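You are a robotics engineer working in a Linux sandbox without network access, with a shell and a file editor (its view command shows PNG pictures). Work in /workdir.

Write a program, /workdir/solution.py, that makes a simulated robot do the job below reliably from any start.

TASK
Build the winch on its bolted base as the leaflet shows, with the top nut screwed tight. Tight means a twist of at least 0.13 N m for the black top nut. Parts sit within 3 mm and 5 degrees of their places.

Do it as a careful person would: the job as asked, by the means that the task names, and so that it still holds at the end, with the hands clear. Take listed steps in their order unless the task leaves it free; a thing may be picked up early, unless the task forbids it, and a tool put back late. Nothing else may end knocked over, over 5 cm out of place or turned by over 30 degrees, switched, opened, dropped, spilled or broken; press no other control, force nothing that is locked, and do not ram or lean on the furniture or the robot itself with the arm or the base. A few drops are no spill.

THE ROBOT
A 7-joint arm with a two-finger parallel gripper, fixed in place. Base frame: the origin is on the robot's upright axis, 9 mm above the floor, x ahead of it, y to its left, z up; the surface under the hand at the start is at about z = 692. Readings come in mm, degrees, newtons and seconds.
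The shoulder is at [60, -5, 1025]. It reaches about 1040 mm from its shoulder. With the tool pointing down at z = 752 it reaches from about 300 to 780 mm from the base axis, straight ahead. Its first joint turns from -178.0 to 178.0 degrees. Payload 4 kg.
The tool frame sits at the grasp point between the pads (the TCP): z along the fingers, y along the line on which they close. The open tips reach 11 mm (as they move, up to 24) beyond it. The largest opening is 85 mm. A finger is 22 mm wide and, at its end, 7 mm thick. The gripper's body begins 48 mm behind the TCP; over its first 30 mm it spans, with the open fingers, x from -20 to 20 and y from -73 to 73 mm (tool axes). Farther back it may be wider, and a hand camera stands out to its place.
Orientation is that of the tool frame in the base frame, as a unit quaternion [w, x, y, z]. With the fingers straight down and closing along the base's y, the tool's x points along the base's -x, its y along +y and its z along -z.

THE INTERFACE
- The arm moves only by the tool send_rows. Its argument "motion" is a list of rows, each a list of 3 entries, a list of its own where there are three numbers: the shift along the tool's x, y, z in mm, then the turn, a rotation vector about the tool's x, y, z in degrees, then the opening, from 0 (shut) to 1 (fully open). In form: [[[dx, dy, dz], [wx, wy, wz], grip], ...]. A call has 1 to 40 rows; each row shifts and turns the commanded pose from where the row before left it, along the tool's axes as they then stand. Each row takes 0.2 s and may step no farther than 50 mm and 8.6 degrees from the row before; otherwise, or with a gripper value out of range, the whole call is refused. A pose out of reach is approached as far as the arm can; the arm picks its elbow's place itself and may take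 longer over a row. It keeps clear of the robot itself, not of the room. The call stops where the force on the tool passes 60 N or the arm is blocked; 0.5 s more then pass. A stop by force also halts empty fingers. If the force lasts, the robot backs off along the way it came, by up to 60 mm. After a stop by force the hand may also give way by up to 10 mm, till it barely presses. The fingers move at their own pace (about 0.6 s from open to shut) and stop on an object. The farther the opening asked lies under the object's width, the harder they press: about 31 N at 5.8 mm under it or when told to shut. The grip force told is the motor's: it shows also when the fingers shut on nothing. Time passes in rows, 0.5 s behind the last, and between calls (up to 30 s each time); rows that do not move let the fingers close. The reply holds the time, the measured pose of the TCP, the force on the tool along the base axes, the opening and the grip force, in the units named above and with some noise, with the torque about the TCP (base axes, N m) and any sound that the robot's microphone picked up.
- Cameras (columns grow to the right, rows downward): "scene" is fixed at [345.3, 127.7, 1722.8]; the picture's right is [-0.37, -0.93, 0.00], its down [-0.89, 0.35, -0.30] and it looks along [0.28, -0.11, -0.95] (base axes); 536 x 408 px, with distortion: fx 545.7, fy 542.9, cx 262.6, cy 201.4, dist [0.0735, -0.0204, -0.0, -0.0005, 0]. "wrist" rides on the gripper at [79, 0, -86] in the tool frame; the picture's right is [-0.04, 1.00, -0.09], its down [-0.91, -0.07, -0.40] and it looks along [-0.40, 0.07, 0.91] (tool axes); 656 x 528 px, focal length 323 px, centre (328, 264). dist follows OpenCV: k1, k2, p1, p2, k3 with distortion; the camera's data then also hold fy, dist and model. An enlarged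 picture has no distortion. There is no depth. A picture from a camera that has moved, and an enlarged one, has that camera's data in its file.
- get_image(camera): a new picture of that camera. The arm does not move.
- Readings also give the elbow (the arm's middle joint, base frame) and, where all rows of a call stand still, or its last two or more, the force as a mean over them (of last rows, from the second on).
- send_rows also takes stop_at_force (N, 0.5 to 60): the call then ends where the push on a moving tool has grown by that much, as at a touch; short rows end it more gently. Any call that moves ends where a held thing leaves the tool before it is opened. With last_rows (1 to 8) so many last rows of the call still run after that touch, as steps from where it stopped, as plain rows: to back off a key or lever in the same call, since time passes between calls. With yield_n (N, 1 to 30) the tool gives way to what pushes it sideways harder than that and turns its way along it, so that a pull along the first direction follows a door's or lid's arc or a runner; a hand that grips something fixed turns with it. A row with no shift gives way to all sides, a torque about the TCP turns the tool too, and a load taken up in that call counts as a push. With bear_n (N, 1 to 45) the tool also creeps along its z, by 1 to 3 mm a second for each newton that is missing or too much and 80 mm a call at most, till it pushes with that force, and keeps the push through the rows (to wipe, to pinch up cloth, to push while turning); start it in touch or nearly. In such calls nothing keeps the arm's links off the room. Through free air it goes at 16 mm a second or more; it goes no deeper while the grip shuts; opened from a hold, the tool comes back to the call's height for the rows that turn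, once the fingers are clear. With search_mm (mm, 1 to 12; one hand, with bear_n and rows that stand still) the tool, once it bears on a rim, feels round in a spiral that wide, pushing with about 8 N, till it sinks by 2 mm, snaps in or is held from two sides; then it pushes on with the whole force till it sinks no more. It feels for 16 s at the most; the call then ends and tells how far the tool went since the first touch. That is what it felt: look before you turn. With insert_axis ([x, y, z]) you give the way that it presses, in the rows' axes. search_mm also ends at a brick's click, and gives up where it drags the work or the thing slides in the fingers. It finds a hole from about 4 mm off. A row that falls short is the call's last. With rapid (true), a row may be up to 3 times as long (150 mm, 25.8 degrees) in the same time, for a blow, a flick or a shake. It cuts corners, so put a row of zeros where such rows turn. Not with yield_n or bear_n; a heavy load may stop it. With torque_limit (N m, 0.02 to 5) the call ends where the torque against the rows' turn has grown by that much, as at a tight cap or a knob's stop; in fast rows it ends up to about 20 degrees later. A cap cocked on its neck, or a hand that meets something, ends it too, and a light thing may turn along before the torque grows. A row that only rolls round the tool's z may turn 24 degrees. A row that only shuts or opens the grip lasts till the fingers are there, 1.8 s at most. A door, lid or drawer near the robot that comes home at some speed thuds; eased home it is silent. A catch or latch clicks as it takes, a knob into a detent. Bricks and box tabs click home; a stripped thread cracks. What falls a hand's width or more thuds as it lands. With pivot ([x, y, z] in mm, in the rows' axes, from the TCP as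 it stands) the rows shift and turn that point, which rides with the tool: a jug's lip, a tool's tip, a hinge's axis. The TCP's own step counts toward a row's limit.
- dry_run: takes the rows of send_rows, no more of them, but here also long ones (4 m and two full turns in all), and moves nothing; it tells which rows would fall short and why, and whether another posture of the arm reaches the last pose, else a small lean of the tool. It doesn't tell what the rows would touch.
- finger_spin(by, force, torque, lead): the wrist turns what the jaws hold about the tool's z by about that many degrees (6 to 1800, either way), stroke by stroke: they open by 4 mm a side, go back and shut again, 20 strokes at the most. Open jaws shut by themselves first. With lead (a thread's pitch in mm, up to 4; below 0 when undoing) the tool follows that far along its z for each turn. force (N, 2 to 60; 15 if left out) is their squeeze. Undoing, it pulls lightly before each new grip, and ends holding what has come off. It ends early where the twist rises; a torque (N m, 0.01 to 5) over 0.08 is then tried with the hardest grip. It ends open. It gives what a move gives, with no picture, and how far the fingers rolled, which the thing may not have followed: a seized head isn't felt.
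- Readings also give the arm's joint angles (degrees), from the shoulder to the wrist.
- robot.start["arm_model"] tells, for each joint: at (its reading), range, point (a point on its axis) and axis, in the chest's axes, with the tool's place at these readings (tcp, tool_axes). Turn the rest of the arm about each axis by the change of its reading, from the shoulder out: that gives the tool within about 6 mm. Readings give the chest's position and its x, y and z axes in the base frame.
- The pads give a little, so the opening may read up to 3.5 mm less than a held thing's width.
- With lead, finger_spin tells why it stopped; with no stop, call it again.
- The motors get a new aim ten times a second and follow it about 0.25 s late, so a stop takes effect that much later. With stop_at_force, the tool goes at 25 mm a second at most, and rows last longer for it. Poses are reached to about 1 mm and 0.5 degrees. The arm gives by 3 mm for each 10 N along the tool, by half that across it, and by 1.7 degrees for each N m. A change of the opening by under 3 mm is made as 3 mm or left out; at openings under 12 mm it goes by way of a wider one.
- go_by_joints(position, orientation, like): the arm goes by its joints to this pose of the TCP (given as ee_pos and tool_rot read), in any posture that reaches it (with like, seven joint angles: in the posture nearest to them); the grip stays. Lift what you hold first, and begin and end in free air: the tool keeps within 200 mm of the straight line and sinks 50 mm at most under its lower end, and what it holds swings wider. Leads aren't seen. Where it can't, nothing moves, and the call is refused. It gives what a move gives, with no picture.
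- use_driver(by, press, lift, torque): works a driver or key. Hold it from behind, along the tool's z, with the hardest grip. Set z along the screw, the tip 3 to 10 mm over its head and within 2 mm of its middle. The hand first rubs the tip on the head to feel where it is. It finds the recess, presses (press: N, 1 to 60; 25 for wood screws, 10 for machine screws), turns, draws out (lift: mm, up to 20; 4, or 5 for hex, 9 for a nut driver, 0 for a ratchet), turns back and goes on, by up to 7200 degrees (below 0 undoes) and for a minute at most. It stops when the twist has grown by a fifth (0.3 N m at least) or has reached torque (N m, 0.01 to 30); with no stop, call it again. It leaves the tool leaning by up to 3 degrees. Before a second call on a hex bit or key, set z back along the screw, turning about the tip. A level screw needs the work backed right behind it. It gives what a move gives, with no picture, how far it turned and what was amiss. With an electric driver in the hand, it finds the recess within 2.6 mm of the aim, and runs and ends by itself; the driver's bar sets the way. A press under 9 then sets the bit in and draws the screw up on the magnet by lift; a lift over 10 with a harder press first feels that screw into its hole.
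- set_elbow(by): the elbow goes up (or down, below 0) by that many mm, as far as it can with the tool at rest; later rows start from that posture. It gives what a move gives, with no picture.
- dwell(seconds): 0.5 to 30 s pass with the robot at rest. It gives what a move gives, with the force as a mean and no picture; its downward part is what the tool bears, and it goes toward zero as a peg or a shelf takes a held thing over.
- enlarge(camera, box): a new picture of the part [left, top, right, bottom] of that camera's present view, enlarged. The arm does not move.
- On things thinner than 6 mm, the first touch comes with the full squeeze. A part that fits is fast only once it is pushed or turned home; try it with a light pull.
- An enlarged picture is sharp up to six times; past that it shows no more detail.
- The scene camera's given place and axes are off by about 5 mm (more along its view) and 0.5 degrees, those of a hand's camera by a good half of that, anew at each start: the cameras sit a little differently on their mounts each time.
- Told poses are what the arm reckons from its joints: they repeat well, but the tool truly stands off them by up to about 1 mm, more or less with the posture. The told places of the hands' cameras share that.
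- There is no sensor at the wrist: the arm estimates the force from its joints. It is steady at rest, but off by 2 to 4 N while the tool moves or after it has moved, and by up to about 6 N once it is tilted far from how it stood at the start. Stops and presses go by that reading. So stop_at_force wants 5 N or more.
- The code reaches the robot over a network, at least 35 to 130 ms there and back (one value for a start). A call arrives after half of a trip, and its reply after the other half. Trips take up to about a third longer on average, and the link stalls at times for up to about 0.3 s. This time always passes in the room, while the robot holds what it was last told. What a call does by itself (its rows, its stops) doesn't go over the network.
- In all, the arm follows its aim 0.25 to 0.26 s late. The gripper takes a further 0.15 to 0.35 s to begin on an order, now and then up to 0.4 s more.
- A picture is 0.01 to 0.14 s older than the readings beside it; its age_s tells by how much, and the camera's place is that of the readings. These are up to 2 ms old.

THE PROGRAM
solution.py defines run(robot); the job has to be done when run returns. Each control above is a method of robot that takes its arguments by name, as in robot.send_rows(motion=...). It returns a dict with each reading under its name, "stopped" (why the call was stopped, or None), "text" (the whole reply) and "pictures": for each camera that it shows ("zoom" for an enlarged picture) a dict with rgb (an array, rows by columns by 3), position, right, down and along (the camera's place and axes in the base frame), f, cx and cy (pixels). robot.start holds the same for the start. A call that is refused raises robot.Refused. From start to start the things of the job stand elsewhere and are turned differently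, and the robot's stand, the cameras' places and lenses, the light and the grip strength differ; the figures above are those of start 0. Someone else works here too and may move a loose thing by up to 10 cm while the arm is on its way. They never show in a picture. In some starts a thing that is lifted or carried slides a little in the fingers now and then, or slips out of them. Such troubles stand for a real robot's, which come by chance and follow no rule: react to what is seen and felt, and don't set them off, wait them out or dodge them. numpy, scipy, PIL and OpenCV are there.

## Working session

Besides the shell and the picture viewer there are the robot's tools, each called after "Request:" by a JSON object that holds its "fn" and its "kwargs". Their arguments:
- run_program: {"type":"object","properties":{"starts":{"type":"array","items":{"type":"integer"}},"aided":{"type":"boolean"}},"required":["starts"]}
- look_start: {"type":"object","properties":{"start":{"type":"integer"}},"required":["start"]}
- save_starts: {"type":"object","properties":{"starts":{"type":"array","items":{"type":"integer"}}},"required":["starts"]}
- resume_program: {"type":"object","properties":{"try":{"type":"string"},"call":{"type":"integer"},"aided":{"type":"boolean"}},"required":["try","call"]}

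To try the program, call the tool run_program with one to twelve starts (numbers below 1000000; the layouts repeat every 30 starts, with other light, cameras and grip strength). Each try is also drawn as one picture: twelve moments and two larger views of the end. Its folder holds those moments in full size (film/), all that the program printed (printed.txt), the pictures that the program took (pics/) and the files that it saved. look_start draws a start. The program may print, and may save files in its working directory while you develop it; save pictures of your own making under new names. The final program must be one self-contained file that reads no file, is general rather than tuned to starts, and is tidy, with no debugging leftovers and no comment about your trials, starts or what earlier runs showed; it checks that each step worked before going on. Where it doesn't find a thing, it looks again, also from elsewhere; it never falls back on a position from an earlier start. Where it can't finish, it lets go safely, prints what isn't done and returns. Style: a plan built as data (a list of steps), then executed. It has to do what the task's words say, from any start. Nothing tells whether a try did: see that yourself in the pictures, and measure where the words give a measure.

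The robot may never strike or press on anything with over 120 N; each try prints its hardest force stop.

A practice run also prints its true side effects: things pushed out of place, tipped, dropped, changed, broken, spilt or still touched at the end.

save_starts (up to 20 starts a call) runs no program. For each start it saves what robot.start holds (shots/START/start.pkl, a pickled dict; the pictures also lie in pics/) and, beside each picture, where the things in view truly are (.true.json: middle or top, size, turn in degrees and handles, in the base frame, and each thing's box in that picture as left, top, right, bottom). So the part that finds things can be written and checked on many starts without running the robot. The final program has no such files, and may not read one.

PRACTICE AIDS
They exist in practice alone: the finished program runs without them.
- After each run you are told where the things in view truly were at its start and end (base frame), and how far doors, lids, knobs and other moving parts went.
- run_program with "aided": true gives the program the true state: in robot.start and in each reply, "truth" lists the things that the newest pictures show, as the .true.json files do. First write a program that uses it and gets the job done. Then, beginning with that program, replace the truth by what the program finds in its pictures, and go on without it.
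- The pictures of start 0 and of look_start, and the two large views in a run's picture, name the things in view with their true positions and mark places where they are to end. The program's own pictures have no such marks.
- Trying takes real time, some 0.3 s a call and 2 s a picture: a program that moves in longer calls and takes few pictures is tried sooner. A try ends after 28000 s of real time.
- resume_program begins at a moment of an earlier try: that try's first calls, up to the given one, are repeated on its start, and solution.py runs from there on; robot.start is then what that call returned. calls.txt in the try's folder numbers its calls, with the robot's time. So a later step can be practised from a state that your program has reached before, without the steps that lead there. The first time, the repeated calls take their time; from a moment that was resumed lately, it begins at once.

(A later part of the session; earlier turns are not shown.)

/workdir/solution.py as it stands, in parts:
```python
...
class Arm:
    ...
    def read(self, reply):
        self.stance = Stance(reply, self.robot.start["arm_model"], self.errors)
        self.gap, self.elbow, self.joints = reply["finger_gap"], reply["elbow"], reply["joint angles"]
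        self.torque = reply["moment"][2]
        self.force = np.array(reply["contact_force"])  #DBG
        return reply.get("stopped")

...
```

```bash
cd /workdir && wc -c src/parts/*.py && cat src/parts/00_head.py src/parts/40_arm.py src/parts/70_steps.py | head -c 29000
```

```text
 2807 src/parts/00_head.py
 5603 src/parts/10_hand.py
 9465 src/parts/20_shapes.py
14611 src/parts/30_vision.py
16945 src/parts/35_find.py
 2793 src/parts/40_arm.py
14096 src/parts/50_bench.py
11458 src/parts/60_grasp.py
15493 src/parts/70_steps.py
93271 total
"""Builds the sheet winch on its bolted base, in the order of the leaflet.

Lengths are in mm and angles in degrees. The things are found by fitting their shapes to the
edges in pictures of the hand camera, which is first calibrated on the top of the winch's post.
"""
from collections import namedtuple
from functools import cached_property, lru_cache, partial
from itertools import cycle, product, takewhile

import cv2
import numpy as np
from scipy import ndimage
from scipy.spatial.transform import Rotation


class Trouble(Exception):
    """A step didn't work; it may be tried again."""


# ---------------------------------------------------------------- geometry

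UP = np.array([0.0, 0.0, 1.0])


def turn(vector):
    return Rotation.from_rotvec(vector, degrees=True).as_matrix()


def turn_vector(matrix):
    return Rotation.from_matrix(matrix).as_rotvec(degrees=True)


def wrap(angle):
    return (angle + 180.0) % 360.0 - 180.0


def heading(vector):
    return float(np.degrees(np.arctan2(vector[1], vector[0])))


def polar(radius, angle, z=0.0):
    return np.array([radius * np.cos(np.radians(angle)), radius * np.sin(np.radians(angle)), z])


def length(vectors):
    return np.linalg.norm(vectors, axis=-1)


def unit(vectors):
    return vectors / np.maximum(length(vectors), 1e-9)[..., None]


def angle_between(a, b):
    return float(np.degrees(np.arccos(np.clip(unit(a) @ unit(b), -1, 1))))


def swing(a, b):
    """The smallest turn that takes direction a to direction b."""
    return turn(unit(np.cross(a, b)) * angle_between(a, b))


def steps(reach, step):
    """Evenly spaced values from -reach to reach, with zero among them."""
    count = int(np.ceil(reach / step))
    return np.arange(-count, count + 1) * float(step)


def grid(*axes):
    return np.stack(np.meshgrid(*axes, indexing="ij"), -1).reshape(-1, len(axes))


def pointing_down(yaw, tilt=0.0):
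    """Tool axes with the camera's side toward yaw and the fingers tipped that way by tilt."""
    return turn([0, 0, yaw]) @ np.diag([1.0, -1.0, -1.0]) @ turn([0, tilt, 0])


class Pose:
    """A place p and axes R."""

    def __init__(self, p, R=None):
        self.p = np.array(p, float)
        self.R = np.eye(3) if R is None else np.array(R, float)

    def __matmul__(self, other):
        return Pose(self.apply(other.p), self.R @ other.R)

    def apply(self, points):
        return np.asarray(points) @ self.R.T + self.p

    def inverse(self):
        return Pose(-self.R.T @ self.p, self.R.T)

    def shifted(self, by):
        return Pose(self.p + by, self.R)

    def at_height(self, z):
        return Pose([self.p[0], self.p[1], z], self.R)

    @property
    def yaw(self):
        return heading(self.R[:, 0])

    @property
    def lean(self):
        return angle_between(self.R[:, 2], UP)



# ---------------------------------------------------------------- the arm

FELL_SHORT, NO_WAY = "the arm fell short", "there is no clear way"


class Arm:
    """Moves the tool to poses of the base frame and keeps the newest readings."""

    def __init__(self, robot):
        self.robot, self.errors = robot, np.zeros(13)
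        self.read(robot.start)
        self.opening = min(self.gap, FULL_GAP)

    def read(self, reply):
        self.stance = Stance(reply, self.robot.start["arm_model"], self.errors)
        self.gap, self.elbow, self.joints = reply["finger_gap"], reply["elbow"], reply["joint angles"]
        self.torque = reply["moment"][2]
        self.force = np.array(reply["contact_force"])  #DBG
        return reply.get("stopped")

    @property
    def tool(self):
        return self.stance.tool

    def row(self, step):
        return [step.p.tolist(), turn_vector(step.R).tolist(), self.opening / FULL_GAP]

    def follow(self, poses, **options):
        """Goes through the poses, one row each, and comes to rest. Returns why the move was stopped, if it was."""
        for first in range(0, len(poses), 38):
            leg = [self.tool, *poses[first:first + 38]]
            leg += leg[-1:] * 2
            rows = [self.row(before.inverse() @ after) for before, after in zip(leg, leg[1:])]
            stopped = self.read(self.robot.send_rows(motion=rows, **options))
            miss = leg[-1].inverse() @ self.tool
            if stopped or length(miss.p) > 8 or length(turn_vector(miss.R)) > 3:
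                return stopped or FELL_SHORT
        return None

    def move(self, goal, step=40.0, **options):
        return self.follow(way(self.tool, goal, step), **options)

    def sink_to(self, goal, **options):
        """Comes down to the pose in two short legs, so that the joints' friction is taken up in that direction."""
        return self.move(goal.shifted(UP * 2.5), 4, **options) or self.move(goal, 4, **options)

    def raise_elbow(self):
        joints = arm_joints(self.tool)
        if joints and length(joints[0] - self.elbow) > 60:
            self.read(self.robot.set_elbow(by=200))

    def go_by_joints(self, goal):
        """Goes to the pose in the posture with the elbow up and the wrist unwound. Returns whether there was a way."""
        x, y, z, w = Rotation.from_matrix(goal.R).as_quat().tolist()
        like = [azimuth(goal.p), 35, 0, 85, 0, 50, -twist(goal)]
        try:
            self.read(self.robot.go_by_joints(position=goal.p.tolist(), orientation=[w, x, y, z], like=like))
        except self.robot.Refused:
            return False
        return True

    def set_gap(self, gap):
        self.opening = float(np.clip(gap, 0, FULL_GAP))
        self.read(self.robot.send_rows(motion=[self.row(Pose([0, 0, 0]))]))


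# ---------------------------------------------------------------- the steps

SQUEEZE = 9.0  # how far under a part's width the fingers are told to shut
THREAD_PITCH, NUT_SEAT = 1.5, 110.0
TIGHT_TORQUE = 0.13  # N m
STOP_TORQUE = 0.5  # N m; what ends a stroke, well over the joints' friction that shows in the reading
LONGEST_THREAD = 1900.0  # degrees; past them the pads are slipping on a seated nut, and half that torque will do


class Fitter:
    """Does the steps of the plan. Each step raises Trouble unless it has seen or felt that it worked."""

    def __init__(self, robot, kinds):
        self.bench = Bench(robot, kinds)
        self.arm = self.bench.arm
        self.attempt = 0
        self.lay = None  # the axes that the held part had on the table

    def prepare(self):
        """Finds everything roughly, calibrates the camera, and then finds everything again more exactly."""
        bench = self.bench
        views = bench.find_base()
        for calibrated in (False, True):
            if calibrated:
                bench.calibrate()
                dbg("base", bench.base.pose.p.round(1), bench.base.scale.round(3), "yaw %.1f" % bench.base.pose.yaw)  #DBG
            bench.leaflet, bench.loose = find_leaflet(views, bench.base), []
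            bench.take_stock(views)
        views.clear()
        if bench.missing():
            bench.survey()

    def locate(self, kind):
        """A loose part of this kind, freshly measured; the table is looked over again if need be."""
        bench = self.bench
        for _ in range(2):
            surveyed = bench.stale or all(part.kind is not kind for part in bench.loose)
            if surveyed:
                bench.survey()
            part = next((bench.inspect(part) for part in bench.loose if part.kind is kind), None)
            bench.stale = part is None or bench.stale and not surveyed
            if not bench.stale:
                return part
        raise Trouble(f"the {kind.name} can't be found")

    def has_hold_of(self, part):
        return self.arm.gap > part.width - 0.6 * SQUEEZE

    def check_grip(self):
        held = self.bench.held
        if not self.has_hold_of(held):
            self.bench.held, self.bench.stale = None, True
            raise Trouble(f"the {held.kind.name} isn't in the fingers")

    def measure_held(self):
        """Looks how the part sits in the fingers. Returns how far it is from where it was thought to be."""
        bench, arm = self.bench, self.arm
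        self.check_grip()
        expected = bench.held.at(arm.tool @ bench.held.pose)
        seen = fit_held(expected, bench.close_look(expected.outline, 10))
        if seen is None:
            raise Trouble(f"the {expected.kind.name} can't be made out in the fingers")
        dbg("  held", ((seen.pose.p - expected.pose.p) @ turn([0, 0, arm.tool.yaw])).round(1), turn_vector(seen.pose.R @ expected.pose.R.T).round(1))  #DBG
        bench.held = expected.at(arm.tool.inverse() @ seen.pose)
        return length(seen.outline - expected.outline).max()

    def pick(self, part, hold):
        bench, arm = self.bench, self.arm
        dbg("pick", part.kind.name, "cost %.1f tilt %.0f twist %.0f spare %.0f" % (hold.cost, np.degrees(np.arcsin(hold.tool.R[2, 0])), twist(hold.tool), hold.gap - hold.width), "width %.0f" % hold.width)  #DBG
        rise = way_out(hold.tool) * 22
        arm.set_gap(hold.gap)
        bench.travel(hold.tool.shifted(rise + UP * 6))
        arm.sink_to(hold.tool.shifted(rise))
        views, others = [bench.close_look(part.outline)], bench.neighbours(part)
        seen = fit(part, views, slack((2, 2, 0)), others)
        dbg("  before", (seen.pose.p - part.pose.p).round(2), "support %.2f" % support(seen, views, others, play=0.5))  #DBG
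        if views_of(seen, views, others) and support(seen, views, others, play=0.5) < 0.3:
            raise Trouble(f"the {part.kind.name} has moved")
        goal = hold.tool.shifted(seen.pose.p - part.pose.p - UP * grazing_depth(part, hold))
        if arm.move(goal, 4, stop_at_force=9) and arm.tool.p[2] > hold.tool.p[2] + 2:
            raise Trouble(f"the fingers met something at the {part.kind.name}")
        arm.set_gap(hold.width - SQUEEZE)
        bench.loose.remove(part)
        pose = centred(arm.tool.inverse() @ seen.pose, hold.tool.inverse() @ part.pose)
        bench.held, self.lay = Thing(part.kind, pose, part.scale, hold.width), part.pose.R
        self.check_grip()
        arm.move(arm.tool.shifted(UP * 20), 5)
        self.check_grip()

    def lower(self, goal):
        """Lowers the held part till it rests. Returns whether the tool has come down to the goal."""
        for _ in range(5):
            before = self.arm.tool.p[2]
            stopped = self.arm.move(goal.shifted(-1.5 * UP), 3, stop_at_force=10)
            dbg("  lower", (self.arm.tool.p - goal.p).round(1), self.arm.force, "gap %.1f" % (self.arm.gap - self.bench.held.width), (stopped or "")[:40])  #DBG
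            self.check_grip()
            if self.arm.tool.p[2] < goal.p[2] + 1.5 or self.arm.tool.p[2] > before - 0.7 or not stopped:
                break
        return self.arm.tool.p[2] < goal.p[2] + 5

    def set_down(self, targets, mouth):
        """Brings the held part to one of the targets, straight down from above the height mouth. Returns the hold."""
        bench, arm = self.bench, self.arm
        for aside in ((0, 0, 0), (0, 0, 0), (0, 0, 0), (1.3, 0, 0), (-1.3, 0, 0), (0, 1.3, 0), (0, -1.3, 0)):
            hold = plan_setting(bench, bench.held, targets)
            if hold is None:
                raise Trouble(f"there is no room to set the {bench.held.kind.name} down as it is held")
            target = bench.held.at(hold.tool @ bench.held.pose)
            rise = UP * (max(mouth - target.pose.p[2], 0) + 11)
            bench.travel(bench.in_plain_view(hold.tool.shifted(rise)))
            if self.measure_held() < 3:
                goal = target.pose @ bench.held.pose.inverse()
                goal = goal.shifted(turn([0, 0, goal.yaw]) @ aside)
                arm.sink_to(goal.shifted(rise - 6 * UP))
                if self.lower(goal):
                    return hold
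                arm.move(goal.shifted(rise), 5)
        raise Trouble(f"the {bench.held.kind.name} doesn't go down")

    def let_go(self, gap):
        held, self.bench.held = self.bench.held, None
        part = Thing(held.kind, self.arm.tool @ held.pose, held.scale)
        self.arm.set_gap(gap)
        self.arm.move(self.arm.tool.shifted(way_out(self.arm.tool) * 24), 8)
        return part

    def put_aside(self):
        """Sets the held part on a free spot of the table, upright if it can."""
        bench = self.bench
        for poses in ways_to_rest(bench, bench.held, self.lay):
            if plan_setting(bench, bench.held, poses):
                break
        part = self.let_go(self.set_down(poses, poses[0].p[2] + 5).gap)
        dbg("parked lean %.0f low %.1f" % (part.pose.lean, part.bounds[0][2] - bench.table))  #DBG
        if part.pose.lean < 25:
            bench.loose.insert(0, part)
        else:
            bench.stale = True

    def shove(self, part):
        """Pushes a loose part away from what leaves the fingers no room."""
        bench, arm = self.bench, self.arm
        push = plan_shove(bench, part)
        if push is None:
            raise Trouble(f"the {part.kind.name} can't be got at")
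        dbg("shove", part.kind.name, (push[1].p - push[0].p).round(), "level %.0f" % (push[0].p[2] - 24 - bench.table))  #DBG
        arm.set_gap(0)
        bench.travel(push[0].shifted(UP * 28))
        if not arm.move(push[0], 4, stop_at_force=9):
            bench.loose.remove(part)
            arm.move(push[1], 2, stop_at_force=9)

    def park(self, part):
        """Moves a loose part to a free spot of the table."""
        dbg("park", part.kind.name)  #DBG
        bench = self.bench
        seen = bench.inspect(part)
        hold = seen and plan_removal(bench, seen, self.attempt)
        bench.stale |= not hold
        if hold:
            self.pick(seen, hold)
            self.put_aside()
        elif seen:
            self.shove(seen)

    def take(self, kind, targets, tilts):
        """Picks up a part so that it can be set at one of the targets, and first makes room for that."""
        bench = self.bench
        for _ in range(5):
            part = self.locate(kind)
            in_the_way = lying_on(bench, part) + [other for other in lying_on_base(bench) if other is not part]
            hold = None if in_the_way else plan_pick(bench, part, targets, tilts, self.attempt)
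            if hold:
                return self.pick(part, hold)
            self.park(in_the_way[0] if in_the_way else what_to_move(bench, part, targets, tilts))
        raise Trouble(f"there is no way to take the {kind.name}")

    def check_seat(self, seat, mouth, least_support=0.45):
        """Whether a part is seen on its seat. One that hangs above the seat is noted as loose."""
        bench = self.bench
        views, others = bench.look_at(seat, mouth), bench.neighbours(seat)
        part = fit_on_guide(seat, mouth, views, others, least_support)
        if part is None:
            return False
        off = seat.pose.inverse() @ part.pose
        dbg("  seat", off.p.round(1), "lean %.1f yaw %.1f" % (off.lean, off.yaw))  #DBG
        if length(off.p) < SEAT_PLAY and off.lean < 4 and (seat.kind is not FEEDER or abs(off.yaw) < 3):
            bench.fitted.append(seat)
            return True
        bench.loose.insert(0, part)
        return False

    def mount(self, kind, place, guide_top=POST_TOP):
        """Slides a part down the post or a pin onto its seat; the nut is started on its thread."""
        base = self.bench.base
        seat, mouth = Thing(kind, Pose(base.place(place), base.pose.R), base.scale), base.place(UP * guide_top)[2]
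        if self.attempt and kind in self.bench.missing() and self.check_seat(seat, mouth, 0.65):
            return
        targets = [seat.pose] if kind is FEEDER else [upright(seat.pose.p, yaw) for yaw in range(0, 360, 15)]
        self.take(kind, targets, (0,) if kind is NUT else tuple(TILTS))
        hold = self.set_down(targets, mouth)
        if kind is NUT:
            self.arm.move(self.arm.tool.shifted(-1.5 * UP))
            self.screw(seat, range(7, 266, 7), torque_limit=STOP_TORQUE)
        self.let_go(hold.gap)
        if not self.check_seat(seat, mouth):
            raise Trouble(f"the {kind.name} isn't on its seat")

    def screw(self, nut, angles, **options):
        """Turns the gripped nut through these angles, as far as there is room. Returns how far, and why it stopped."""
        bench, arm = self.bench, self.arm
        start, axis = arm.tool, bench.base.pose.p
        lead = -UP * THREAD_PITCH * bench.base.scale[2] / 360
        poses = [upright(axis + lead * angle, -angle) @ start.shifted(-axis) for angle in angles]
        poses = list(takewhile(partial(has_room_to_turn, bench, nut), poses))
        stopped = arm.follow(poses, **options)
        dbg("  screw %.0f" % (twist(start) - twist(arm.tool)), "z %.1f" % (arm.tool.p[2] - bench.table), arm.force, (stopped or "")[:40])  #DBG
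        return twist(start) - twist(arm.tool), stopped

    def tighten(self):
        """Screws the nut down stroke by stroke, till it bears twice the twist asked for with the hand at rest."""
        bench, arm = self.bench, self.arm
        nut, seat = bench.fitted[-1], bench.base.place(UP * NUT_SEAT)[2]
        turned = 0.0
        arm.set_gap(nut.width + 12)
        for _ in range(40):
            start = stroke_start(bench, nut)
            bench.travel(start.shifted(UP * 6))
            arm.sink_to(start)
            arm.set_gap(nut.width - SQUEEZE)
            if not self.has_hold_of(nut):
                raise Trouble("the nut isn't in the fingers")
            limit = STOP_TORQUE if turned < LONGEST_THREAD else STOP_TORQUE / 2
            angle, stopped = self.screw(nut, range(5, 195, 5), torque_limit=limit)
            turned += angle
            sunk = nut.pose.p[2] - THREAD_PITCH * nut.scale[2] * angle / 360
            nut = bench.fitted[-1] = nut.at(nut.pose.at_height(max(sunk, seat)))
            for _ in range(10):
                if stopped and arm.torque < STOP_TORQUE:
                    self.screw(nut, [0.7])
            loaded = arm.torque
            arm.set_gap(nut.width + 12)
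            dbg("  twist %.2f" % (loaded - arm.torque))  #DBG
            if stopped and loaded - arm.torque > 2 * TIGHT_TORQUE:
                break
        else:
            raise Trouble("the nut doesn't get tight")
        bench.fitted.pop()
        if not self.check_seat(nut.at(nut.pose.at_height(seat)), seat + 8):
            bench.fitted.append(nut)
            bench.loose = [part for part in bench.loose if part.kind is not NUT]
            raise Trouble("the nut is tight before it is down")

    def withdraw(self):
        """Leaves the hand empty and well above the work; a held part is set down first."""
        bench, arm = self.bench, self.arm
        try:
            if bench.held:
                self.check_grip()
                self.put_aside()
        except (Trouble, bench.robot.Refused):
            if bench.held:
                arm.move(arm.tool.at_height(bench.table), 4, stop_at_force=8)
                self.let_go(bench.held.width + 14)
            bench.stale = True
        arm.set_gap(max(arm.opening, arm.gap + 6))
        bench.rise()


# ---------------------------------------------------------------- the plan

Step = namedtuple("Step", "title action arguments", defaults=((),))

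PLAN = [
    Step("find the base and the parts", Fitter.prepare),
    Step("put a gear on the left pin", Fitter.mount, (GEAR, (-PIN_OFFSET, 0, DISC_TOP), PIN_TOP)),
    Step("put a gear on the right pin", Fitter.mount, (GEAR, (PIN_OFFSET, 0, DISC_TOP), PIN_TOP)),
    Step("put on the thrust washer", Fitter.mount, (WASHER, (0, 0, 32.2))),
    Step("put on the lower bearing", Fitter.mount, (BEARING, (0, 0, 35.5))),
    Step("put on the spacer", Fitter.mount, (SPACER, (0, 0, 50.6))),
    Step("put on the upper bearing", Fitter.mount, (BEARING, (0, 0, 59.9))),
    Step("put on the drum", Fitter.mount, (DRUM, (0, 0, 20.5))),
    Step("put on the lower jaw", Fitter.mount, (LOWER_JAW, (0, 0, 77.1))),
    Step("put on the stripper ring", Fitter.mount, (RED_RING, (0, 0, 80.4))),
    Step("put on the upper jaw", Fitter.mount, (UPPER_JAW, (0, 0, 90.6))),
    Step("put on the feeder arm", Fitter.mount, (FEEDER, (0, 0, 102))),
    Step("start the top nut", Fitter.mount, (NUT, (0, 0, 115))),
    Step("screw the top nut tight", Fitter.tighten),
    Step("put in the spindle", Fitter.mount, (SPINDLE, (0, 0, 57.5))),
    Step("take the hand clear", Fitter.withdraw),
]
ATTEMPTS = 6


def run(robot):
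    fitter = Fitter(robot, [step.arguments[0] for step in PLAN if step.action is Fitter.mount])
    for number, step in enumerate(PLAN):
        for fitter.attempt in range(ATTEMPTS):
            checkpoint(fitter, number)  #DBG
            try:
                step.action(fitter, *step.arguments)
                break
            except (Trouble, robot.Refused) as trouble:
                print(f"{step.title}: {trouble}")
                fitter.withdraw()
        else:
            print("Not done:", "; ".join(left.title for left in PLAN[number:]))
            return
    print("The winch is built and its top nut is tight.")
```

```bash
cd /workdir && cat src/parts/10_hand.py src/parts/50_bench.py
```

```text
# ---------------------------------------------------------------- the robot's own shape

FULL_GAP = 85.0
PAD_HALF_WIDTH = 11.0
SHOULDER = np.array([60.0, 0.0, 1025.0])
UPPER_ARM, FOREARM, WRIST_TO_TCP = 420.8, 314.4, 309.5


def tip_reach(gap):
    """How far the finger tips stand beyond the TCP at this opening."""
    return 24.3 - 57.15 + np.sqrt(57.15 ** 2 - (gap / 2 - 5.2) ** 2)


def wedge(near, far):
    """The corners of a block between two rectangles, each given as (x0, x1, y0, y1, z)."""
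    return np.array([[[[x, y, face[4]] for y in face[2:4]] for x in face[:2]] for face in (near, far)], float)


def finger_blocks(gap):
    half, tip = gap / 2, tip_reach(gap)
    knuckle = (-15, 15, half - 2, half + 32, tip - 47)
    link = (-20, 20, half * 0.75 - 2, half + 34, tip - 57)
    finger = [wedge((-11, 11, half, half + 7.5, tip), (-11, 11, half, half + 7.5, tip - 38)),
              wedge((-8, 8, half + 7, half + 13, tip - 5.5), (-8, 8, half + 7, half + 14, tip - 38)),
              wedge((-15, 15, half, half + 16, tip - 38), knuckle),
              wedge(knuckle, link),
              wedge(link, (-20, 20, 6, 72, -85))]
    palm = wedge((-15, 15, -24, 24, -48), (-15, 15, -42, 42, -85))
    return finger + [block * [1, -1, 1] for block in finger] + [palm]


BODY_BLOCKS = [wedge((-15, 15, -72, 72, -85), (-15, 15, -72, 72, -100)),
               wedge((-38, 38, -38, 38, -100), (-44, 44, -44, 44, -310)),
               wedge((-53, -28, -18, 18, -85), (-53, -28, -18, 18, -122)),
               wedge((64, 104, -22, 22, -78), (38, 106, -22, 22, -120)),
               wedge((30, 82, -46, 46, -143), (30, 82, -46, 46, -168))]


def block_points(block, spacing):
    """Points all over the faces of a block."""
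    ramps = []
    for axis in range(3):
        t = np.linspace(0, 1, int(length(np.diff(block, axis=axis)).max() / spacing) + 2)
        ramps.append(np.stack([1 - t, t], 1))
    points = np.einsum("ai,bj,ck,ijkx->abcx", *ramps, block)
    outside = np.ones(points.shape[:3], bool)
    outside[1:-1, 1:-1, 1:-1] = False
    return points[outside]


@lru_cache(maxsize=None)
def hand_points(gap, spacing=3.0):
    """Points on the hand at this opening, in the tool frame; they lie closest on the finger tips."""
    fingers = [block_points(b, spacing * (1 if b[..., 2].max() > 0 else 2.3)) for b in finger_blocks(gap)]
    return np.concatenate(fingers + [block_points(b, 10 + spacing) for b in BODY_BLOCKS])


def arm_joints(tool, margin=1.0):
    """The places of elbow and wrist with the elbow up, or None where the tool isn't in reach with that margin."""
    wrist = tool.apply([0, 0, -WRIST_TO_TCP])
    span = length(wrist - SHOULDER)
    if not 243 + 22 * margin < span < 728 - 6 * margin or length(wrist[:2] - SHOULDER[:2]) < 175 + 25 * margin:
        return None
    along = unit(wrist - SHOULDER)
    run_out = (UPPER_ARM ** 2 - FOREARM ** 2 + span ** 2) / (2 * span)
    elbow = SHOULDER + along * run_out + unit(UP - along * along[2]) * np.sqrt(UPPER_ARM ** 2 - run_out ** 2)
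    return (elbow, wrist) if angle_between(wrist - elbow, tool.R[:, 2]) < 114 - 4 * margin else None


def small_move(figures):
    return Pose(figures[:3], turn(figures[3:6]))


class Stance:
    """The hand at one reading, set right by the errors: six of the camera's mount, then one of each joint's angle."""

    def __init__(self, reading, model, errors):
        w, x, y, z = reading["tool_rot"]
        self.told = Pose(reading["ee_pos"], Rotation.from_quat([x, y, z, w]).as_matrix())
        self.gap, self.errors = reading["finger_gap"], errors
        link, self.joint_moves = Pose(reading["chest position"]), []
        for axis, point, at, angle in zip(np.array(model["axis"]), model["point"], model["at"], reading["joint angles"]):
            self.joint_moves.append([*np.radians(np.cross(link.apply(point), link.R @ axis)), *link.R @ axis])
            link = link @ Pose(point, turn(axis * (angle - at))) @ Pose(point).inverse()

    @property
    def tool(self):
        return small_move(self.errors[6:] @ self.joint_moves) @ self.told

    def camera(self, told, more_errors=0.0):
        errors = self.errors + more_errors
        return small_move(errors[6:] @ self.joint_moves) @ told @ small_move(errors)


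def azimuth(point):
    return heading(point[:2] - SHOULDER[:2])


def twist(tool):
    """The tool's yaw against the arm's direction; the last joint is mid-range at zero."""
    return wrap(tool.yaw - azimuth(tool.p))


def way_out(tool):
    """The direction nearest to straight up in which the fingers slide clear of what is between them."""
    return unit(UP - tool.R[:, 1] * tool.R[2, 1])


def way(start, end, step=40.0):
    """Poses from start to end that go round the shoulder and keep the last joint in its range."""
    sweep = wrap(azimuth(end.p) - azimuth(start.p))
    spin = sweep + twist(end) - twist(start)
    first, last = (turn([0, 0, -pose.yaw]) @ pose.R for pose in (start, end))
    tip = turn_vector(first.T @ last)
    radii = [length(pose.p[:2] - SHOULDER[:2]) for pose in (start, end)]
    rise = end.p[2] - start.p[2]
    distance = length([np.radians(sweep) * max(radii), radii[1] - radii[0], rise])
    count = max(1, int(np.ceil(max(distance / step, (abs(spin) + length(tip)) / 7.5))))
    poses = []
    for t in np.arange(1, count + 1) / count:
        place = polar(radii[0] + t * (radii[1] - radii[0]), azimuth(start.p) + t * sweep, start.p[2] + t * rise)
        axes = turn([0, 0, start.yaw + t * spin]) @ first @ turn(t * tip)
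        poses.append(Pose(place + SHOULDER * [1, 1, 0], axes))
    return poses



# ---------------------------------------------------------------- the workplace

# Where the hand looks from at the height of its start: (radius, azimuth against the base's, tilt).
SURVEYS = [[(530, 0, 16), (560, -32, 14), (360, -33, 26), (320, 0, 7), (360, 33, 26), (560, 32, 14)],
           [(550, 14, 16), (600, 43, 10), (325, 22, 13), (325, -22, 13), (600, -43, 10), (550, -14, 16)]]
# Where the hand looks at the post's top from: (twist, tilt, the tool's place along its x and y, height).
CALIBRATION = [(0, 15, -20, 60, 140), (0, 15, -20, -60, 110), (-80, 20, -30, 40, 90), (-80, 0, 0, 0, 35),
               (0, -18, 40, 0, 70), (0, 0, 0, 0, 35), (80, 0, 0, 0, 35), (80, 20, -30, -40, 90), (0, 25, -8, 0, 35)]
TABLE_BELOW_START = (200.0, 430.0)
ROOM = 18.0  # what the hand keeps clear of everything on its ways


class Bench:
    """What is known of the workplace, with the looks that tell it and the ways through it."""

    def __init__(self, robot, kinds):
        self.robot, self.arm = robot, Arm(robot)
        self.lens = View(robot.start["pictures"]["wrist"])
        self.bracket = self.arm.tool.inverse() @ self.lens.told
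        self.ceiling = self.arm.tool.p[2]
        self.base = self.holder = self.leaflet = self.clutter = self.palette = None
        self.surveys = cycle(SURVEYS[::-1])
        self.bare = False  # where the last survey has seen bare table
        self.stale = False  # whether something has been seen to have moved
        self.wanted, self.loose, self.fitted = list(kinds), [], []
        self.held = None  # the part in the hand, with its pose in the tool frame

    def things(self, but=()):
        things = self.base, self.holder, self.leaflet, *self.loose, *self.fitted
        return [thing for thing in things if thing and thing not in but]

    def neighbours(self, part, but=()):
        return [thing for thing in self.things([part, *but]) if thing.distance(part.top) < 120]

    def missing(self):
        kinds = list(self.wanted)
        for part in self.loose + self.fitted:
            kinds.remove(part.kind)
        return kinds

    @property
    def table(self):
        return self.base.pose.p[2]

    def distance(self, points, but=(), far=ROOM):
        """How far each point is from whatever stands on the table, as far as that matters."""
        distance = np.minimum(self.clutter.distance(points), far)
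        for thing in self.things(but):
            near = ((points > thing.bounds[0] - far) & (points < thing.bounds[1] + far)).all(1)
            if near.any():
                distance[near] = np.minimum(distance[near], thing.distance(points[near]))
        return distance

    def is_clear(self, poses, room=ROOM):
        points = hand_points(round(self.arm.opening), 9.0)
        if self.held:
            points = np.vstack([points, self.held.outline[::3]])
        return all(self.distance(pose.apply(points)).min() >= room for pose in poses)

    def tightness(self, tool, gap, but=()):
        """How cramped the hand is at this pose: zero with room to spare, and infinite where it may touch."""
        points = hand_points(round(gap))
        need = 0.5 + 0.035 * (points[:, 2].max() - points[:, 2])
        points = tool.apply(points)
        if (points[:, 2] - need).min() < self.table or (self.distance(points, but) < need).any():
            return np.inf
        room = min((self.distance(points + way_out(tool) * rise, but) - need).min() for rise in (4, 20))
        return 0.15 * max(6 - room, 0) ** 2 if room > 0 else np.inf

    def has_room(self, tool, gap, but):
        return self.tightness(tool, gap, but) < np.inf

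    def route(self, start, goal):
        """The poses up, across and down: by the lowest clear way, else by the highest narrow one, else None."""
        rises = np.array([0, 10, 25, *range(50, 350, 35)])
        ends = [np.unique(np.minimum(pose.p[2] + rises, self.table + 380)) for pose in (start, goal)]
        for room in (ROOM, ROOM / 4):
            for first, last in sorted(product(*ends), key=sum, reverse=room < ROOM):
                up, over = start.at_height(first), goal.at_height(last)
                poses = way(start, up, 20) + [up] + way(up, over) + [over] + way(over, goal, 20)
                if all(arm_joints(pose, 0) for pose in poses[2:]) and self.is_clear([up, over, *way(up, over, 15)], room):
                    return poses
        return None

    def can_reach(self, pose):
        return self.is_clear([pose]) and self.route(self.arm.tool, pose) is not None

    def go(self, goal):
        poses = self.route(self.arm.tool, goal)
        return self.arm.follow(poses) if poses else NO_WAY

    def travel(self, goal):
        """Goes to the goal; failing that, or with the wrist wound up, once more from a fresh posture high up."""
        stopped = self.go(goal)
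        if stopped in (FELL_SHORT, NO_WAY) or not stopped and abs(self.arm.joints[4]) > 115:
            dbg("unwind", self.arm.joints, stopped)  #DBG
            station = self.station(500, azimuth(self.base.pose.p), 18)
            if not self.go(station):
                self.arm.go_by_joints(station)
            stopped = self.go(goal)
            dbg("unwound", self.arm.joints)  #DBG
        if stopped:
            raise Trouble(f"the hand didn't arrive: {stopped}")
        self.arm.raise_elbow()

    def view(self, picture):
        return View(picture, self.arm.stance)

    def wide_look(self):
        view = self.view(self.robot.get_image(camera="wrist")["pictures"]["wrist"])
        view.name_colours(self.palette)
        return view

    def enlarged(self, corner, size):
        return self.robot.enlarge(camera="wrist", box=[int(n) for n in (*corner, *corner + size)])["pictures"]["zoom"]

    def sharp_look(self):
        """The whole view at twice the size, joined from four pictures."""
        half = self.lens.size // 2
        pictures = [self.enlarged(half * corner, half) for corner in ((0, 0), (1, 0), (0, 1), (1, 1))]
        a, b, c, d = (picture["rgb"] for picture in pictures)
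        view = self.view({**pictures[0], "rgb": joined(joined(a, b, 1), joined(c, d, 1), 0)})
        self.palette = view.name_colours(self.palette)
        return view

    def close_look(self, points, border=8.0):
        """An enlarged picture of these points."""
        points = (self.arm.tool @ self.bracket @ small_move(self.arm.errors)).inverse().apply(points)
        low, high = (self.lens.to_pixels(points + [side, side, 0]) for side in (-border, border))
        size = np.rint(self.lens.size * np.clip(((high.max(0) - low.min(0)) / self.lens.size).max(), 1 / 6, 0.9))
        corner = np.rint(np.clip((low.min(0) + high.max(0) - size) / 2, 0, self.lens.size - size))
        return self.view(self.enlarged(corner, size))

    def station(self, radius, direction, tilt):
        return Pose(polar(radius, direction, self.ceiling) + SHOULDER * [1, 1, 0], pointing_down(direction, tilt))

    def look_from(self, stations, direction):
        views = []
        self.arm.set_gap(FULL_GAP)
        for radius, aside, tilt in stations:
            station = self.station(radius, direction + aside, tilt)
            if self.base is None:
                self.arm.move(station)
            elif self.can_reach(station):
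                self.travel(station)
            views.append(self.sharp_look())
        return views

    def unfold(self, direction):
        """Brings the arm, high over the table, from whatever posture into the usual one."""
        stations = [self.station(radius, direction + aside, tilt).shifted(UP * 50)
                    for aside, (radius, tilt) in product((0, -25, 25), ((400, 0), (500, 18)))]
        for start in (self.arm.tool.at_height(self.ceiling + 50), stations[1]):
            self.arm.move(start)
            if any(map(self.arm.go_by_joints, stations)):
                break

    def find_base(self):
        """Looks for the base where the scene camera shows it, then to either side of that."""
        levels = self.ceiling - np.arange(*TABLE_BELOW_START, 4)
        scene = View(self.robot.start["pictures"]["scene"])
        scene.name_colours()
        patch, middle = (azimuth(scene.hit(pixel, levels.mean())) for pixel in (scene.widest_wood()[0], scene.centre))
        self.base, self.loose = None, []
        for direction in (patch, middle, middle - 25, middle + 25):
            self.unfold(direction)
            self.palette = None
            views = self.look_from(SURVEYS[0], direction)
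            base = find_base(views, levels)
            if support(base, views) > 0.5:
                self.base, self.ceiling = base, base.pose.p[2] + 310
                return views
            self.arm.errors[:] = 0
        raise Trouble("the winch's base isn't in sight")

    def calibrate(self):
        """Measures the base and the robot's errors together, from all round the post."""
        top, views = self.base.place(raised(circle(12, 8), POST_TOP)), []
        for aside, tilt, *place in CALIBRATION:
            yaw = azimuth(top.mean(0)) + aside
            pose = Pose(upright(top.mean(0), yaw).apply(place), pointing_down(yaw, tilt))
            pose = next(filter(self.can_reach, (pose.shifted(UP * rise) for rise in (0, 10, 50, 90, 130))), None)
            if pose:
                self.travel(pose)
                views.append(self.close_look(top))
                if tilt:
                    views.append(self.close_look(self.base.place(raised(circle(62, 12), DISC_TOP)), 4))
        casting = Thing(CASTING, self.base.pose, self.base.scale)
        casting = best_match([casting], grid(steps(3, 1.5), steps(3, 1.5), steps(9, 1.5)), views, 3)
        casting = fit(casting, views, slack(yaw=3, scale=0.03, mount=1, joints=0.05), reaches=(5, 3, 1.5, 0.7, 0.4))
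        if len(views) < 8 or support(casting, views, play=0.3) < 0.55:
            raise Trouble("the post can't be measured")
        self.base = Thing(BASE, casting.pose, casting.scale)

    def take_stock(self, views, odd=False):
        """Finds the holder, the parts still wanted and all else in these views."""
        chart = Chart(self.base.pose.p, views, self.bare)
        self.holder = find_holder(chart, self.base) or self.holder
        self.loose = [part for part in self.loose if not is_gone(part, views, self.neighbours(part))]
        self.loose += find_parts(self.missing(), chart, self.base.scale, self.things(), odd)
        self.clutter, self.bare, self.stale = Clutter(chart, self.things()), chart.table, False
        dbg("stock", len(self.loose), "missing", [kind.name for kind in self.missing()])  #DBG

    def rise(self):
        """Goes straight up, to the height of the surveys or as near to it as the arm reaches with ease."""
        poses = way(self.arm.tool, self.arm.tool.at_height(max(self.ceiling, self.arm.tool.p[2])), 20)
        self.arm.follow(list(takewhile(lambda pose: arm_joints(pose.shifted(UP * 55), 0), poses)))

    def survey(self):
        """Looks over the table anew, and once more from elsewhere if a part stays missing."""
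        self.rise()
        for odd in (False, True):
            self.take_stock(self.look_from(next(self.surveys), azimuth(self.base.pose.p)), odd)
            if not self.missing():
                break

    def hidden_share(self, part, eye):
        rays = np.linspace(part.face(2.0), eye, 40)
        return (self.distance(rays.reshape(-1, 3), [part]).reshape(40, -1).min(0) < 0).mean()

    def in_plain_view(self, tool):
        """The pose raised till the least of the held part is hidden from the camera."""
        return min((tool.shifted(UP * rise) for rise in range(0, 90, 15)),
                   key=lambda pose: self.hidden_share(self.held.at(pose @ self.held.pose), pose.apply(self.bracket.p)))

    def viewpoint(self, part, side):
        """A clear pose from which the camera sees the part from near by, and from this side."""
        best, least = None, np.inf
        slants = [(18, 0), (0, 50), (28, -60), (-12, 120), (34, -130)]
        for rank, ((tilt, outward), height, aside) in enumerate(product(slants, (200, 260, 340), (70, 120, 30))):
            axes = pointing_down(azimuth(part.top), tilt)
            eye = upright(part.top, azimuth(part.top)).apply([outward, side * aside, height])
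            pose = Pose(eye - axes @ self.bracket.p, axes)
            if rank < least and arm_joints(pose) and self.is_clear([pose]):
                cost = rank + 100 * self.hidden_share(part, eye)
                best, least = (pose, cost) if cost < least else (best, least)
        return best

    def look_at(self, part, up_to=-np.inf):
        """Enlarged pictures from either side of a part, and of the space above it up to some height."""
        views, points = [], np.vstack([part.outline, part.outline + UP * max(up_to - part.pose.p[2], 0)])
        poses = filter(None, (self.viewpoint(part, side) for side in (-1, 1)))
        for pose in sorted(poses, key=lambda pose: length(pose.p - self.arm.tool.p)):
            self.travel(pose)
            views.append(self.close_look(points, 12))
        if not views:
            raise Trouble(f"the {part.kind.name} can't be looked at")
        return views

    def check_surroundings(self, part):
        """Notes whether anything in view, this part aside, is no longer where it was."""
        view = self.wide_look()
        gone = [other for other in self.loose if other is not part and is_gone(other, [view], self.things([other]))
                and self.clutter.distance(np.linspace(other.top, view.camera.p, 40)).min() > 10]
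        self.stale |= bool(gone) or self.clutter.has_moved(view)
        if self.stale: dbg("moved", [other.kind.name for other in gone])  #DBG

    def inspect(self, part):
        """Measures a loose part anew from near by. Forgets it, and returns None, if it isn't there."""
        views, others = self.look_at(part), self.neighbours(part)
        self.check_surroundings(part)
        self.loose.remove(part)
        part = fit_loose(part, views, others)
        if part:
            self.loose.insert(0, part)
        return part
```

```bash
cd /workdir && cat src/parts/60_grasp.py; tail -5 src/parts/10_hand.py | cat -A | tail -5; head -5 src/parts/20_shapes.py | cat -A
```

```text
# ---------------------------------------------------------------- choosing grips

# The costs of the fingers' tilts against a part's axis, and of how much wider than the part they open.
TILTS = {0: 0.0, 12: 0.3, 25: 0.5, -12: 0.9, 35: 1.2, -25: 1.8, -35: 2.6, 50: 3.0, -50: 4.0}
SPARES = {14: 0.0, 9: 0.5, 5: 2.0}
MOST_TWIST = 145.0
NOT_RIGHTING = 12.0  # the cost of a hold by which a toppled part can only be laid elsewhere
SHOVE = 28.0  # how far a part is pushed that leaves the fingers no room

# The hand round a part, with the part's width there and the opening at which the hand comes or leaves.
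Hold = namedtuple("Hold", "cost tool width gap", defaults=(None, None, None))


def grip_at(level, past_axis, tilt, width):
    """The tilted tool with the lowest corner of its pads at this level, and so far past the upright axis."""
    side, axes = np.copysign(1, tilt), pointing_down(0, tilt)
    return Pose([-side * past_axis, 0, level] - axes @ [-side * PAD_HALF_WIDTH, 0, tip_reach(width)], axes)


def grips(part, tilt):
    """The tool's poses in the part's frame with the pads on its flanks, from the best to the worst."""
    for level in np.linspace(*part.kind.grip[1:], 3) * part.scale[2]:
        flank = part.kind.face[1] * part.scale[2] - level
        past_axis = np.clip(0.3 * flank / np.tan(np.radians(max(abs(tilt), 0.1))), 3.5, PAD_HALF_WIDTH)
        yield grip_at(level, past_axis, tilt, part.width)


def grazing_depth(part, hold):
    """How much deeper than planned the finger tips go: the washer is so thin that they must reach its underside."""
    tips = part.own(hold.tool.apply(hand_points(round(hold.width))))[:, 2].min()
    return max(tips + 0.3, 0) if part.kind is WASHER and part.pose.lean < 30 else 0.0


def handles(part):
    """The places and turns at which a part has its width, in groups that are alike for setting it down."""
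    if part.kind is not FEEDER:
        return [[upright([0, 0, 0], yaw) for yaw in range(0, 360, 15)]]
    if part.width < 1.5 * BAR_WIDTH:
        return [[upright([BAR_MIDDLE * part.scale[0], 0, 0], end)] for end in (0, 180)]
    return [[upright([0, 0, 0], end + yaw)] for yaw in (0, -15, 15, -28, 28) for end in (0, 180)]


def strain(tool):
    """The cost of the arm's posture; infinite where the tool can't get there or be lifted from there."""
    tilt = angle_between(tool.R[:, 2], -UP)
    if abs(twist(tool)) > MOST_TWIST - tilt or tilt > 56 or not all(map(arm_joints, (tool, tool.shifted(UP * 110)))):
        return np.inf
    return (twist(tool) / 85) ** 2 * (1 + tilt / 40)


def cheapest_hold(bench, part, options, but=()):
    """The best of these (cost, tool pose) options once the room for the hand is counted; None if none has room."""
    best = Hold(np.inf)
    for cost, tool in sorted(options, key=lambda option: option[0]):
        if cost >= best.cost - 0.2:
            break
        if bench.has_room(tool, part.width, [part, *but]):
            for spare, spare_cost in SPARES.items():
                if cost + spare_cost < best.cost:
                    gap = min(part.width + spare, FULL_GAP)
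                    total = cost + spare_cost + bench.tightness(tool, gap, [part, *but])
                    best = Hold(total, tool, part.width, gap) if total < best.cost else best
    return best if best.tool else None


def plan_setting(bench, held, targets, but=()):
    """The best hold that has the held part at one of the targets or, for want of room, just above it."""
    tools = [target @ held.pose.inverse() for target in targets]
    for early in (0, 4, 8, 14, 20, 27):
        hold = cheapest_hold(bench, held, [(strain(tool) + 1.5 * early, tool.shifted(UP * early)) for tool in tools], but)
        if hold:
            return hold
    return None


def plan_pick(bench, part, targets, tilts=tuple(TILTS), whim=0.0, but=()):
    """The best hold on a loose part with which it can be set at one of the targets. Whim varies the choice."""
    best, spins = Hold(np.inf), handles(part)
    for tilt in tilts:
        for (depth, grip), (rank, alike) in product(enumerate(grips(part, tilt)), enumerate(spins)):
            cost = TILTS[tilt] + 0.6 * depth + 0.1 * rank
            tools = [part.pose @ spin @ grip for spin in alike]
            strains = [strain(tool) + whim * np.random.random() for tool in tools] if cost < best.cost else [np.inf]
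            if cost + min(strains) >= best.cost - 0.2:
                continue
            setting = plan_setting(bench, part.at((alike[0] @ grip).inverse()), targets, [part, *but])
            options = [(cost + setting.cost + more, tool) for more, tool in zip(strains, tools)] if setting else []
            hold = cheapest_hold(bench, part, [option for option in options if option[0] < best.cost], but)
            best = hold if hold and hold.cost < best.cost else best
    return best if best.tool else None


def righted(held):
    """The axes nearest to upright that the hand can give a held part; None if it wouldn't fall upright from there."""
    axes = max((pointing_down(0, tilt) @ held.pose.R for tilt in steps(55, 5)), key=lambda axes: axes[2, 2])
    most_lean = 3 if held.kind is SPINDLE else heading([held.kind.face[1] * held.scale[2], held.width]) - 2
    return axes if angle_between(axes[:, 2], UP) < most_lean else None


def plan_righting(bench, part, whim=0.0, but=()):
    """The best hold on a toppled part, if possible one by which it can be tipped upright."""
    place, yaws, held = UP * max(part.kind.grip[1:]), heading(part.pose.R[:, 2]) + np.array([0, 180]), part
    if part.kind is FEEDER and abs(part.pose.R[2, 1]) > 0.7:
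        place, held = [FEEDER_MIDDLE, 0, 3], part.held_across(FEEDER_LENGTH)
    elif part.kind is FEEDER:
        yaws = part.pose.yaw + 180 + steps(28, 14)
    elif part.kind in (LOWER_JAW, UPPER_JAW):
        place, yaws, held = UP, steps(180, 15), part.held_across(FLANGE_WIDTH)
    if held.width > FULL_GAP - 2 or part.kind is DRUM:
        return None
    middle, options = part.place(place), []
    depth = min(7, middle[2] - part.bounds[0][2] - 1.5, middle[2] - bench.table - 1.2)
    for yaw, (tilt, past_axis) in product(yaws, ((0, 11), (25, 5), (-25, 5), (35, 2.5), (-35, 2.5), (50, 0))):
        tool = upright(middle, yaw) @ grip_at(-depth, past_axis, tilt, held.width)
        axes = righted(held.at(tool.inverse() @ part.pose))
        cost = NOT_RIGHTING if axes is None else angle_between(axes[:, 2], UP) / 20
        options.append((cost + strain(tool) + whim * np.random.random(), tool))
    return cheapest_hold(bench, held, options, [part, *but])


def plan_removal(bench, part, whim=0.0, but=()):
    """The best hold by which a loose part can be put aside: the usual one, else a makeshift; None if there is none."""
    plan = partial(plan_pick, bench, targets=parking_poses(bench, part), whim=whim, but=[part, *but])
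    hold = plan(part)
    if not hold and part.kind is FEEDER:
        hold = plan(part.held_across(BAR_WIDTH))
    if not hold and part.pose.lean > 50:
        hold = plan_righting(bench, part, whim, but)
    return hold


def plan_shove(bench, part):
    """The start and the end of a low, level push with shut fingers that frees a part or gives it more room, or None."""
    def is_open(push):
        swept = np.concatenate(np.linspace(part.outline + 0.2 * push, part.outline + push, 5))
        on_table = length(bench.clutter.inner_table - middle - push).min() < 80
        return on_table and bench.distance(swept, [part]).min() > -1.5

    def room(push):
        return bench.distance(part.outline + push, [part], far=60.0).mean()

    middle, levels = part.place(UP * max(part.kind.grip[1:])), np.arange(bench.table + 1, part.bounds[1][2] - 1, 2)
    pushes = list(filter(is_open, np.random.permutation(raised(circle(SHOVE, 12), 0.0))))
    freeing = [push for push in pushes if plan_removal(bench, part.at(part.pose.shifted(0.8 * push)), but=[part])]
    for choice in (freeing, [push for push in pushes if room(push) > room(0)]):
        for level, push, tilt, yaw in product(levels, choice, (0, 25), range(0, 360, 45)):
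            tool = upright([*middle[:2], level], heading(push) + yaw) @ grip_at(0, PAD_HALF_WIDTH * (tilt == 0), tilt, 0)
            while part.distance(tool.apply(hand_points(0))).min() < 2.5:
                tool = tool.shifted(-unit(push))
            if strain(tool) < np.inf and all(bench.has_room(tool.shifted(t * push), 0, [part]) for t in (0, 0.5, 1)):
                return tool, tool.shifted(push)
    return None


def lying_on(bench, part):
    """The loose parts that this one would take along if it were lifted."""
    sweep = np.concatenate([part.outline + UP * rise for rise in range(3, 40, 2)])
    return [other for other in bench.loose if other is not part and other.distance(sweep).min() < -1.6]


def lying_on_base(bench):
    """The loose parts that lie where the winch is to be."""
    return [part for part in bench.loose if length(bench.base.own(part.outline)[:, :2]).min() < 66]


def parking_poses(bench, part, axes=None):
    """Poses of the part on the freest spot of the table that is easily reached, lying as usual or with these axes."""
    places = bench.clutter.inner_table
    room = bench.distance(places + UP * 4, [part], far=110.0)
    stretch = np.abs(length(places[:, :2] - SHOULDER[:2]) - 480).clip(90)
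    place = places[(room - 0.08 * length(places - bench.base.pose.p) - 0.4 * stretch).argmax()]
    resting = part.at(Pose([0, 0, 0], attitudes(part.kind, False)[0] if axes is None else axes))
    return [upright(place - UP * resting.bounds[0][2], yaw) @ resting.pose for yaw in range(0, 360, 15)]


def ways_to_rest(bench, held, lay):
    """Sets of poses for a held part, the best first: upright, tipping that way, handy for righting, with the axes lay."""
    yield parking_poses(bench, held)
    yield parking_poses(bench, held, righted(held))
    poses = parking_poses(bench, held, lay)
    holds = [plan_righting(bench, Thing(held.kind, pose, held.scale)) for pose in poses]
    yield [pose for pose, hold in zip(poses, holds) if hold and hold.cost < NOT_RIGHTING]
    yield poses


def what_to_move(bench, part, targets, tilts):
    """The loose part to put aside where this one can't be taken to the targets as things lie: itself or a neighbour."""
    def nearness(other):
        return other.distance(np.array([part.top, targets[0].p])).min()

    others = sorted((other for other in bench.loose if other is not part and nearness(other) < 130), key=nearness)
    poses = parking_poses(bench, part)
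    if plan_pick(bench, part.at(poses[0]), targets, tilts, but=[part]):
        if plan_pick(bench, part, poses):
            return part
        targets, tilts = poses, tuple(TILTS)
    return next((other for other in others if plan_pick(bench, part, targets, tilts, but=[other])), part)


def has_room_to_turn(bench, nut, tool):
    return abs(twist(tool)) < 105 and arm_joints(tool) and bench.has_room(tool, nut.width + 12, bench.fitted)


def stroke_start(bench, nut):
    """The tool's pose on the nut from which it can turn farthest clockwise."""
    tools = [upright(nut.pose.p, azimuth(nut.pose.p) - angle) @ next(grips(nut, 0)) for angle in steps(100, 5)]
    runs, _ = ndimage.label([bool(has_room_to_turn(bench, nut, tool)) for tool in tools])
    if not runs.any():
        raise Trouble("there is no room to turn the nut")
    return tools[np.argmax(runs == np.bincount(runs[runs > 0]).argmax())]
        place = polar(radii[0] + t * (radii[1] - radii[0]), azimuth(start.p) + t * sweep, start.p[2] + t * rise)$
        axes = turn([0, 0, start.yaw + t * spin]) @ first @ turn(t * tip)$
        poses.append(Pose(place + SHOULDER * [1, 1, 0], axes))$
    return poses$
$
$
$
# ---------------------------------------------------------------- the things' shapes$
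$
class Section:$
```

```bash
cd /workdir && python3 - <<'E'
p='src/parts/10_hand.py'
s=open(p).read().rstrip('\n')+'\n'
open(p,'w').write(s)
E
tools/build.sh && grep -c '' solution.py; df -h /workdir | tail -1; free -m
```

```text
1874
/dev/vda        252G   11G   71G  14% /
               total        used        free      shared  buff/cache   available
Mem:            3983         407        3389          13         463        3575
Swap:              0           0           0
```

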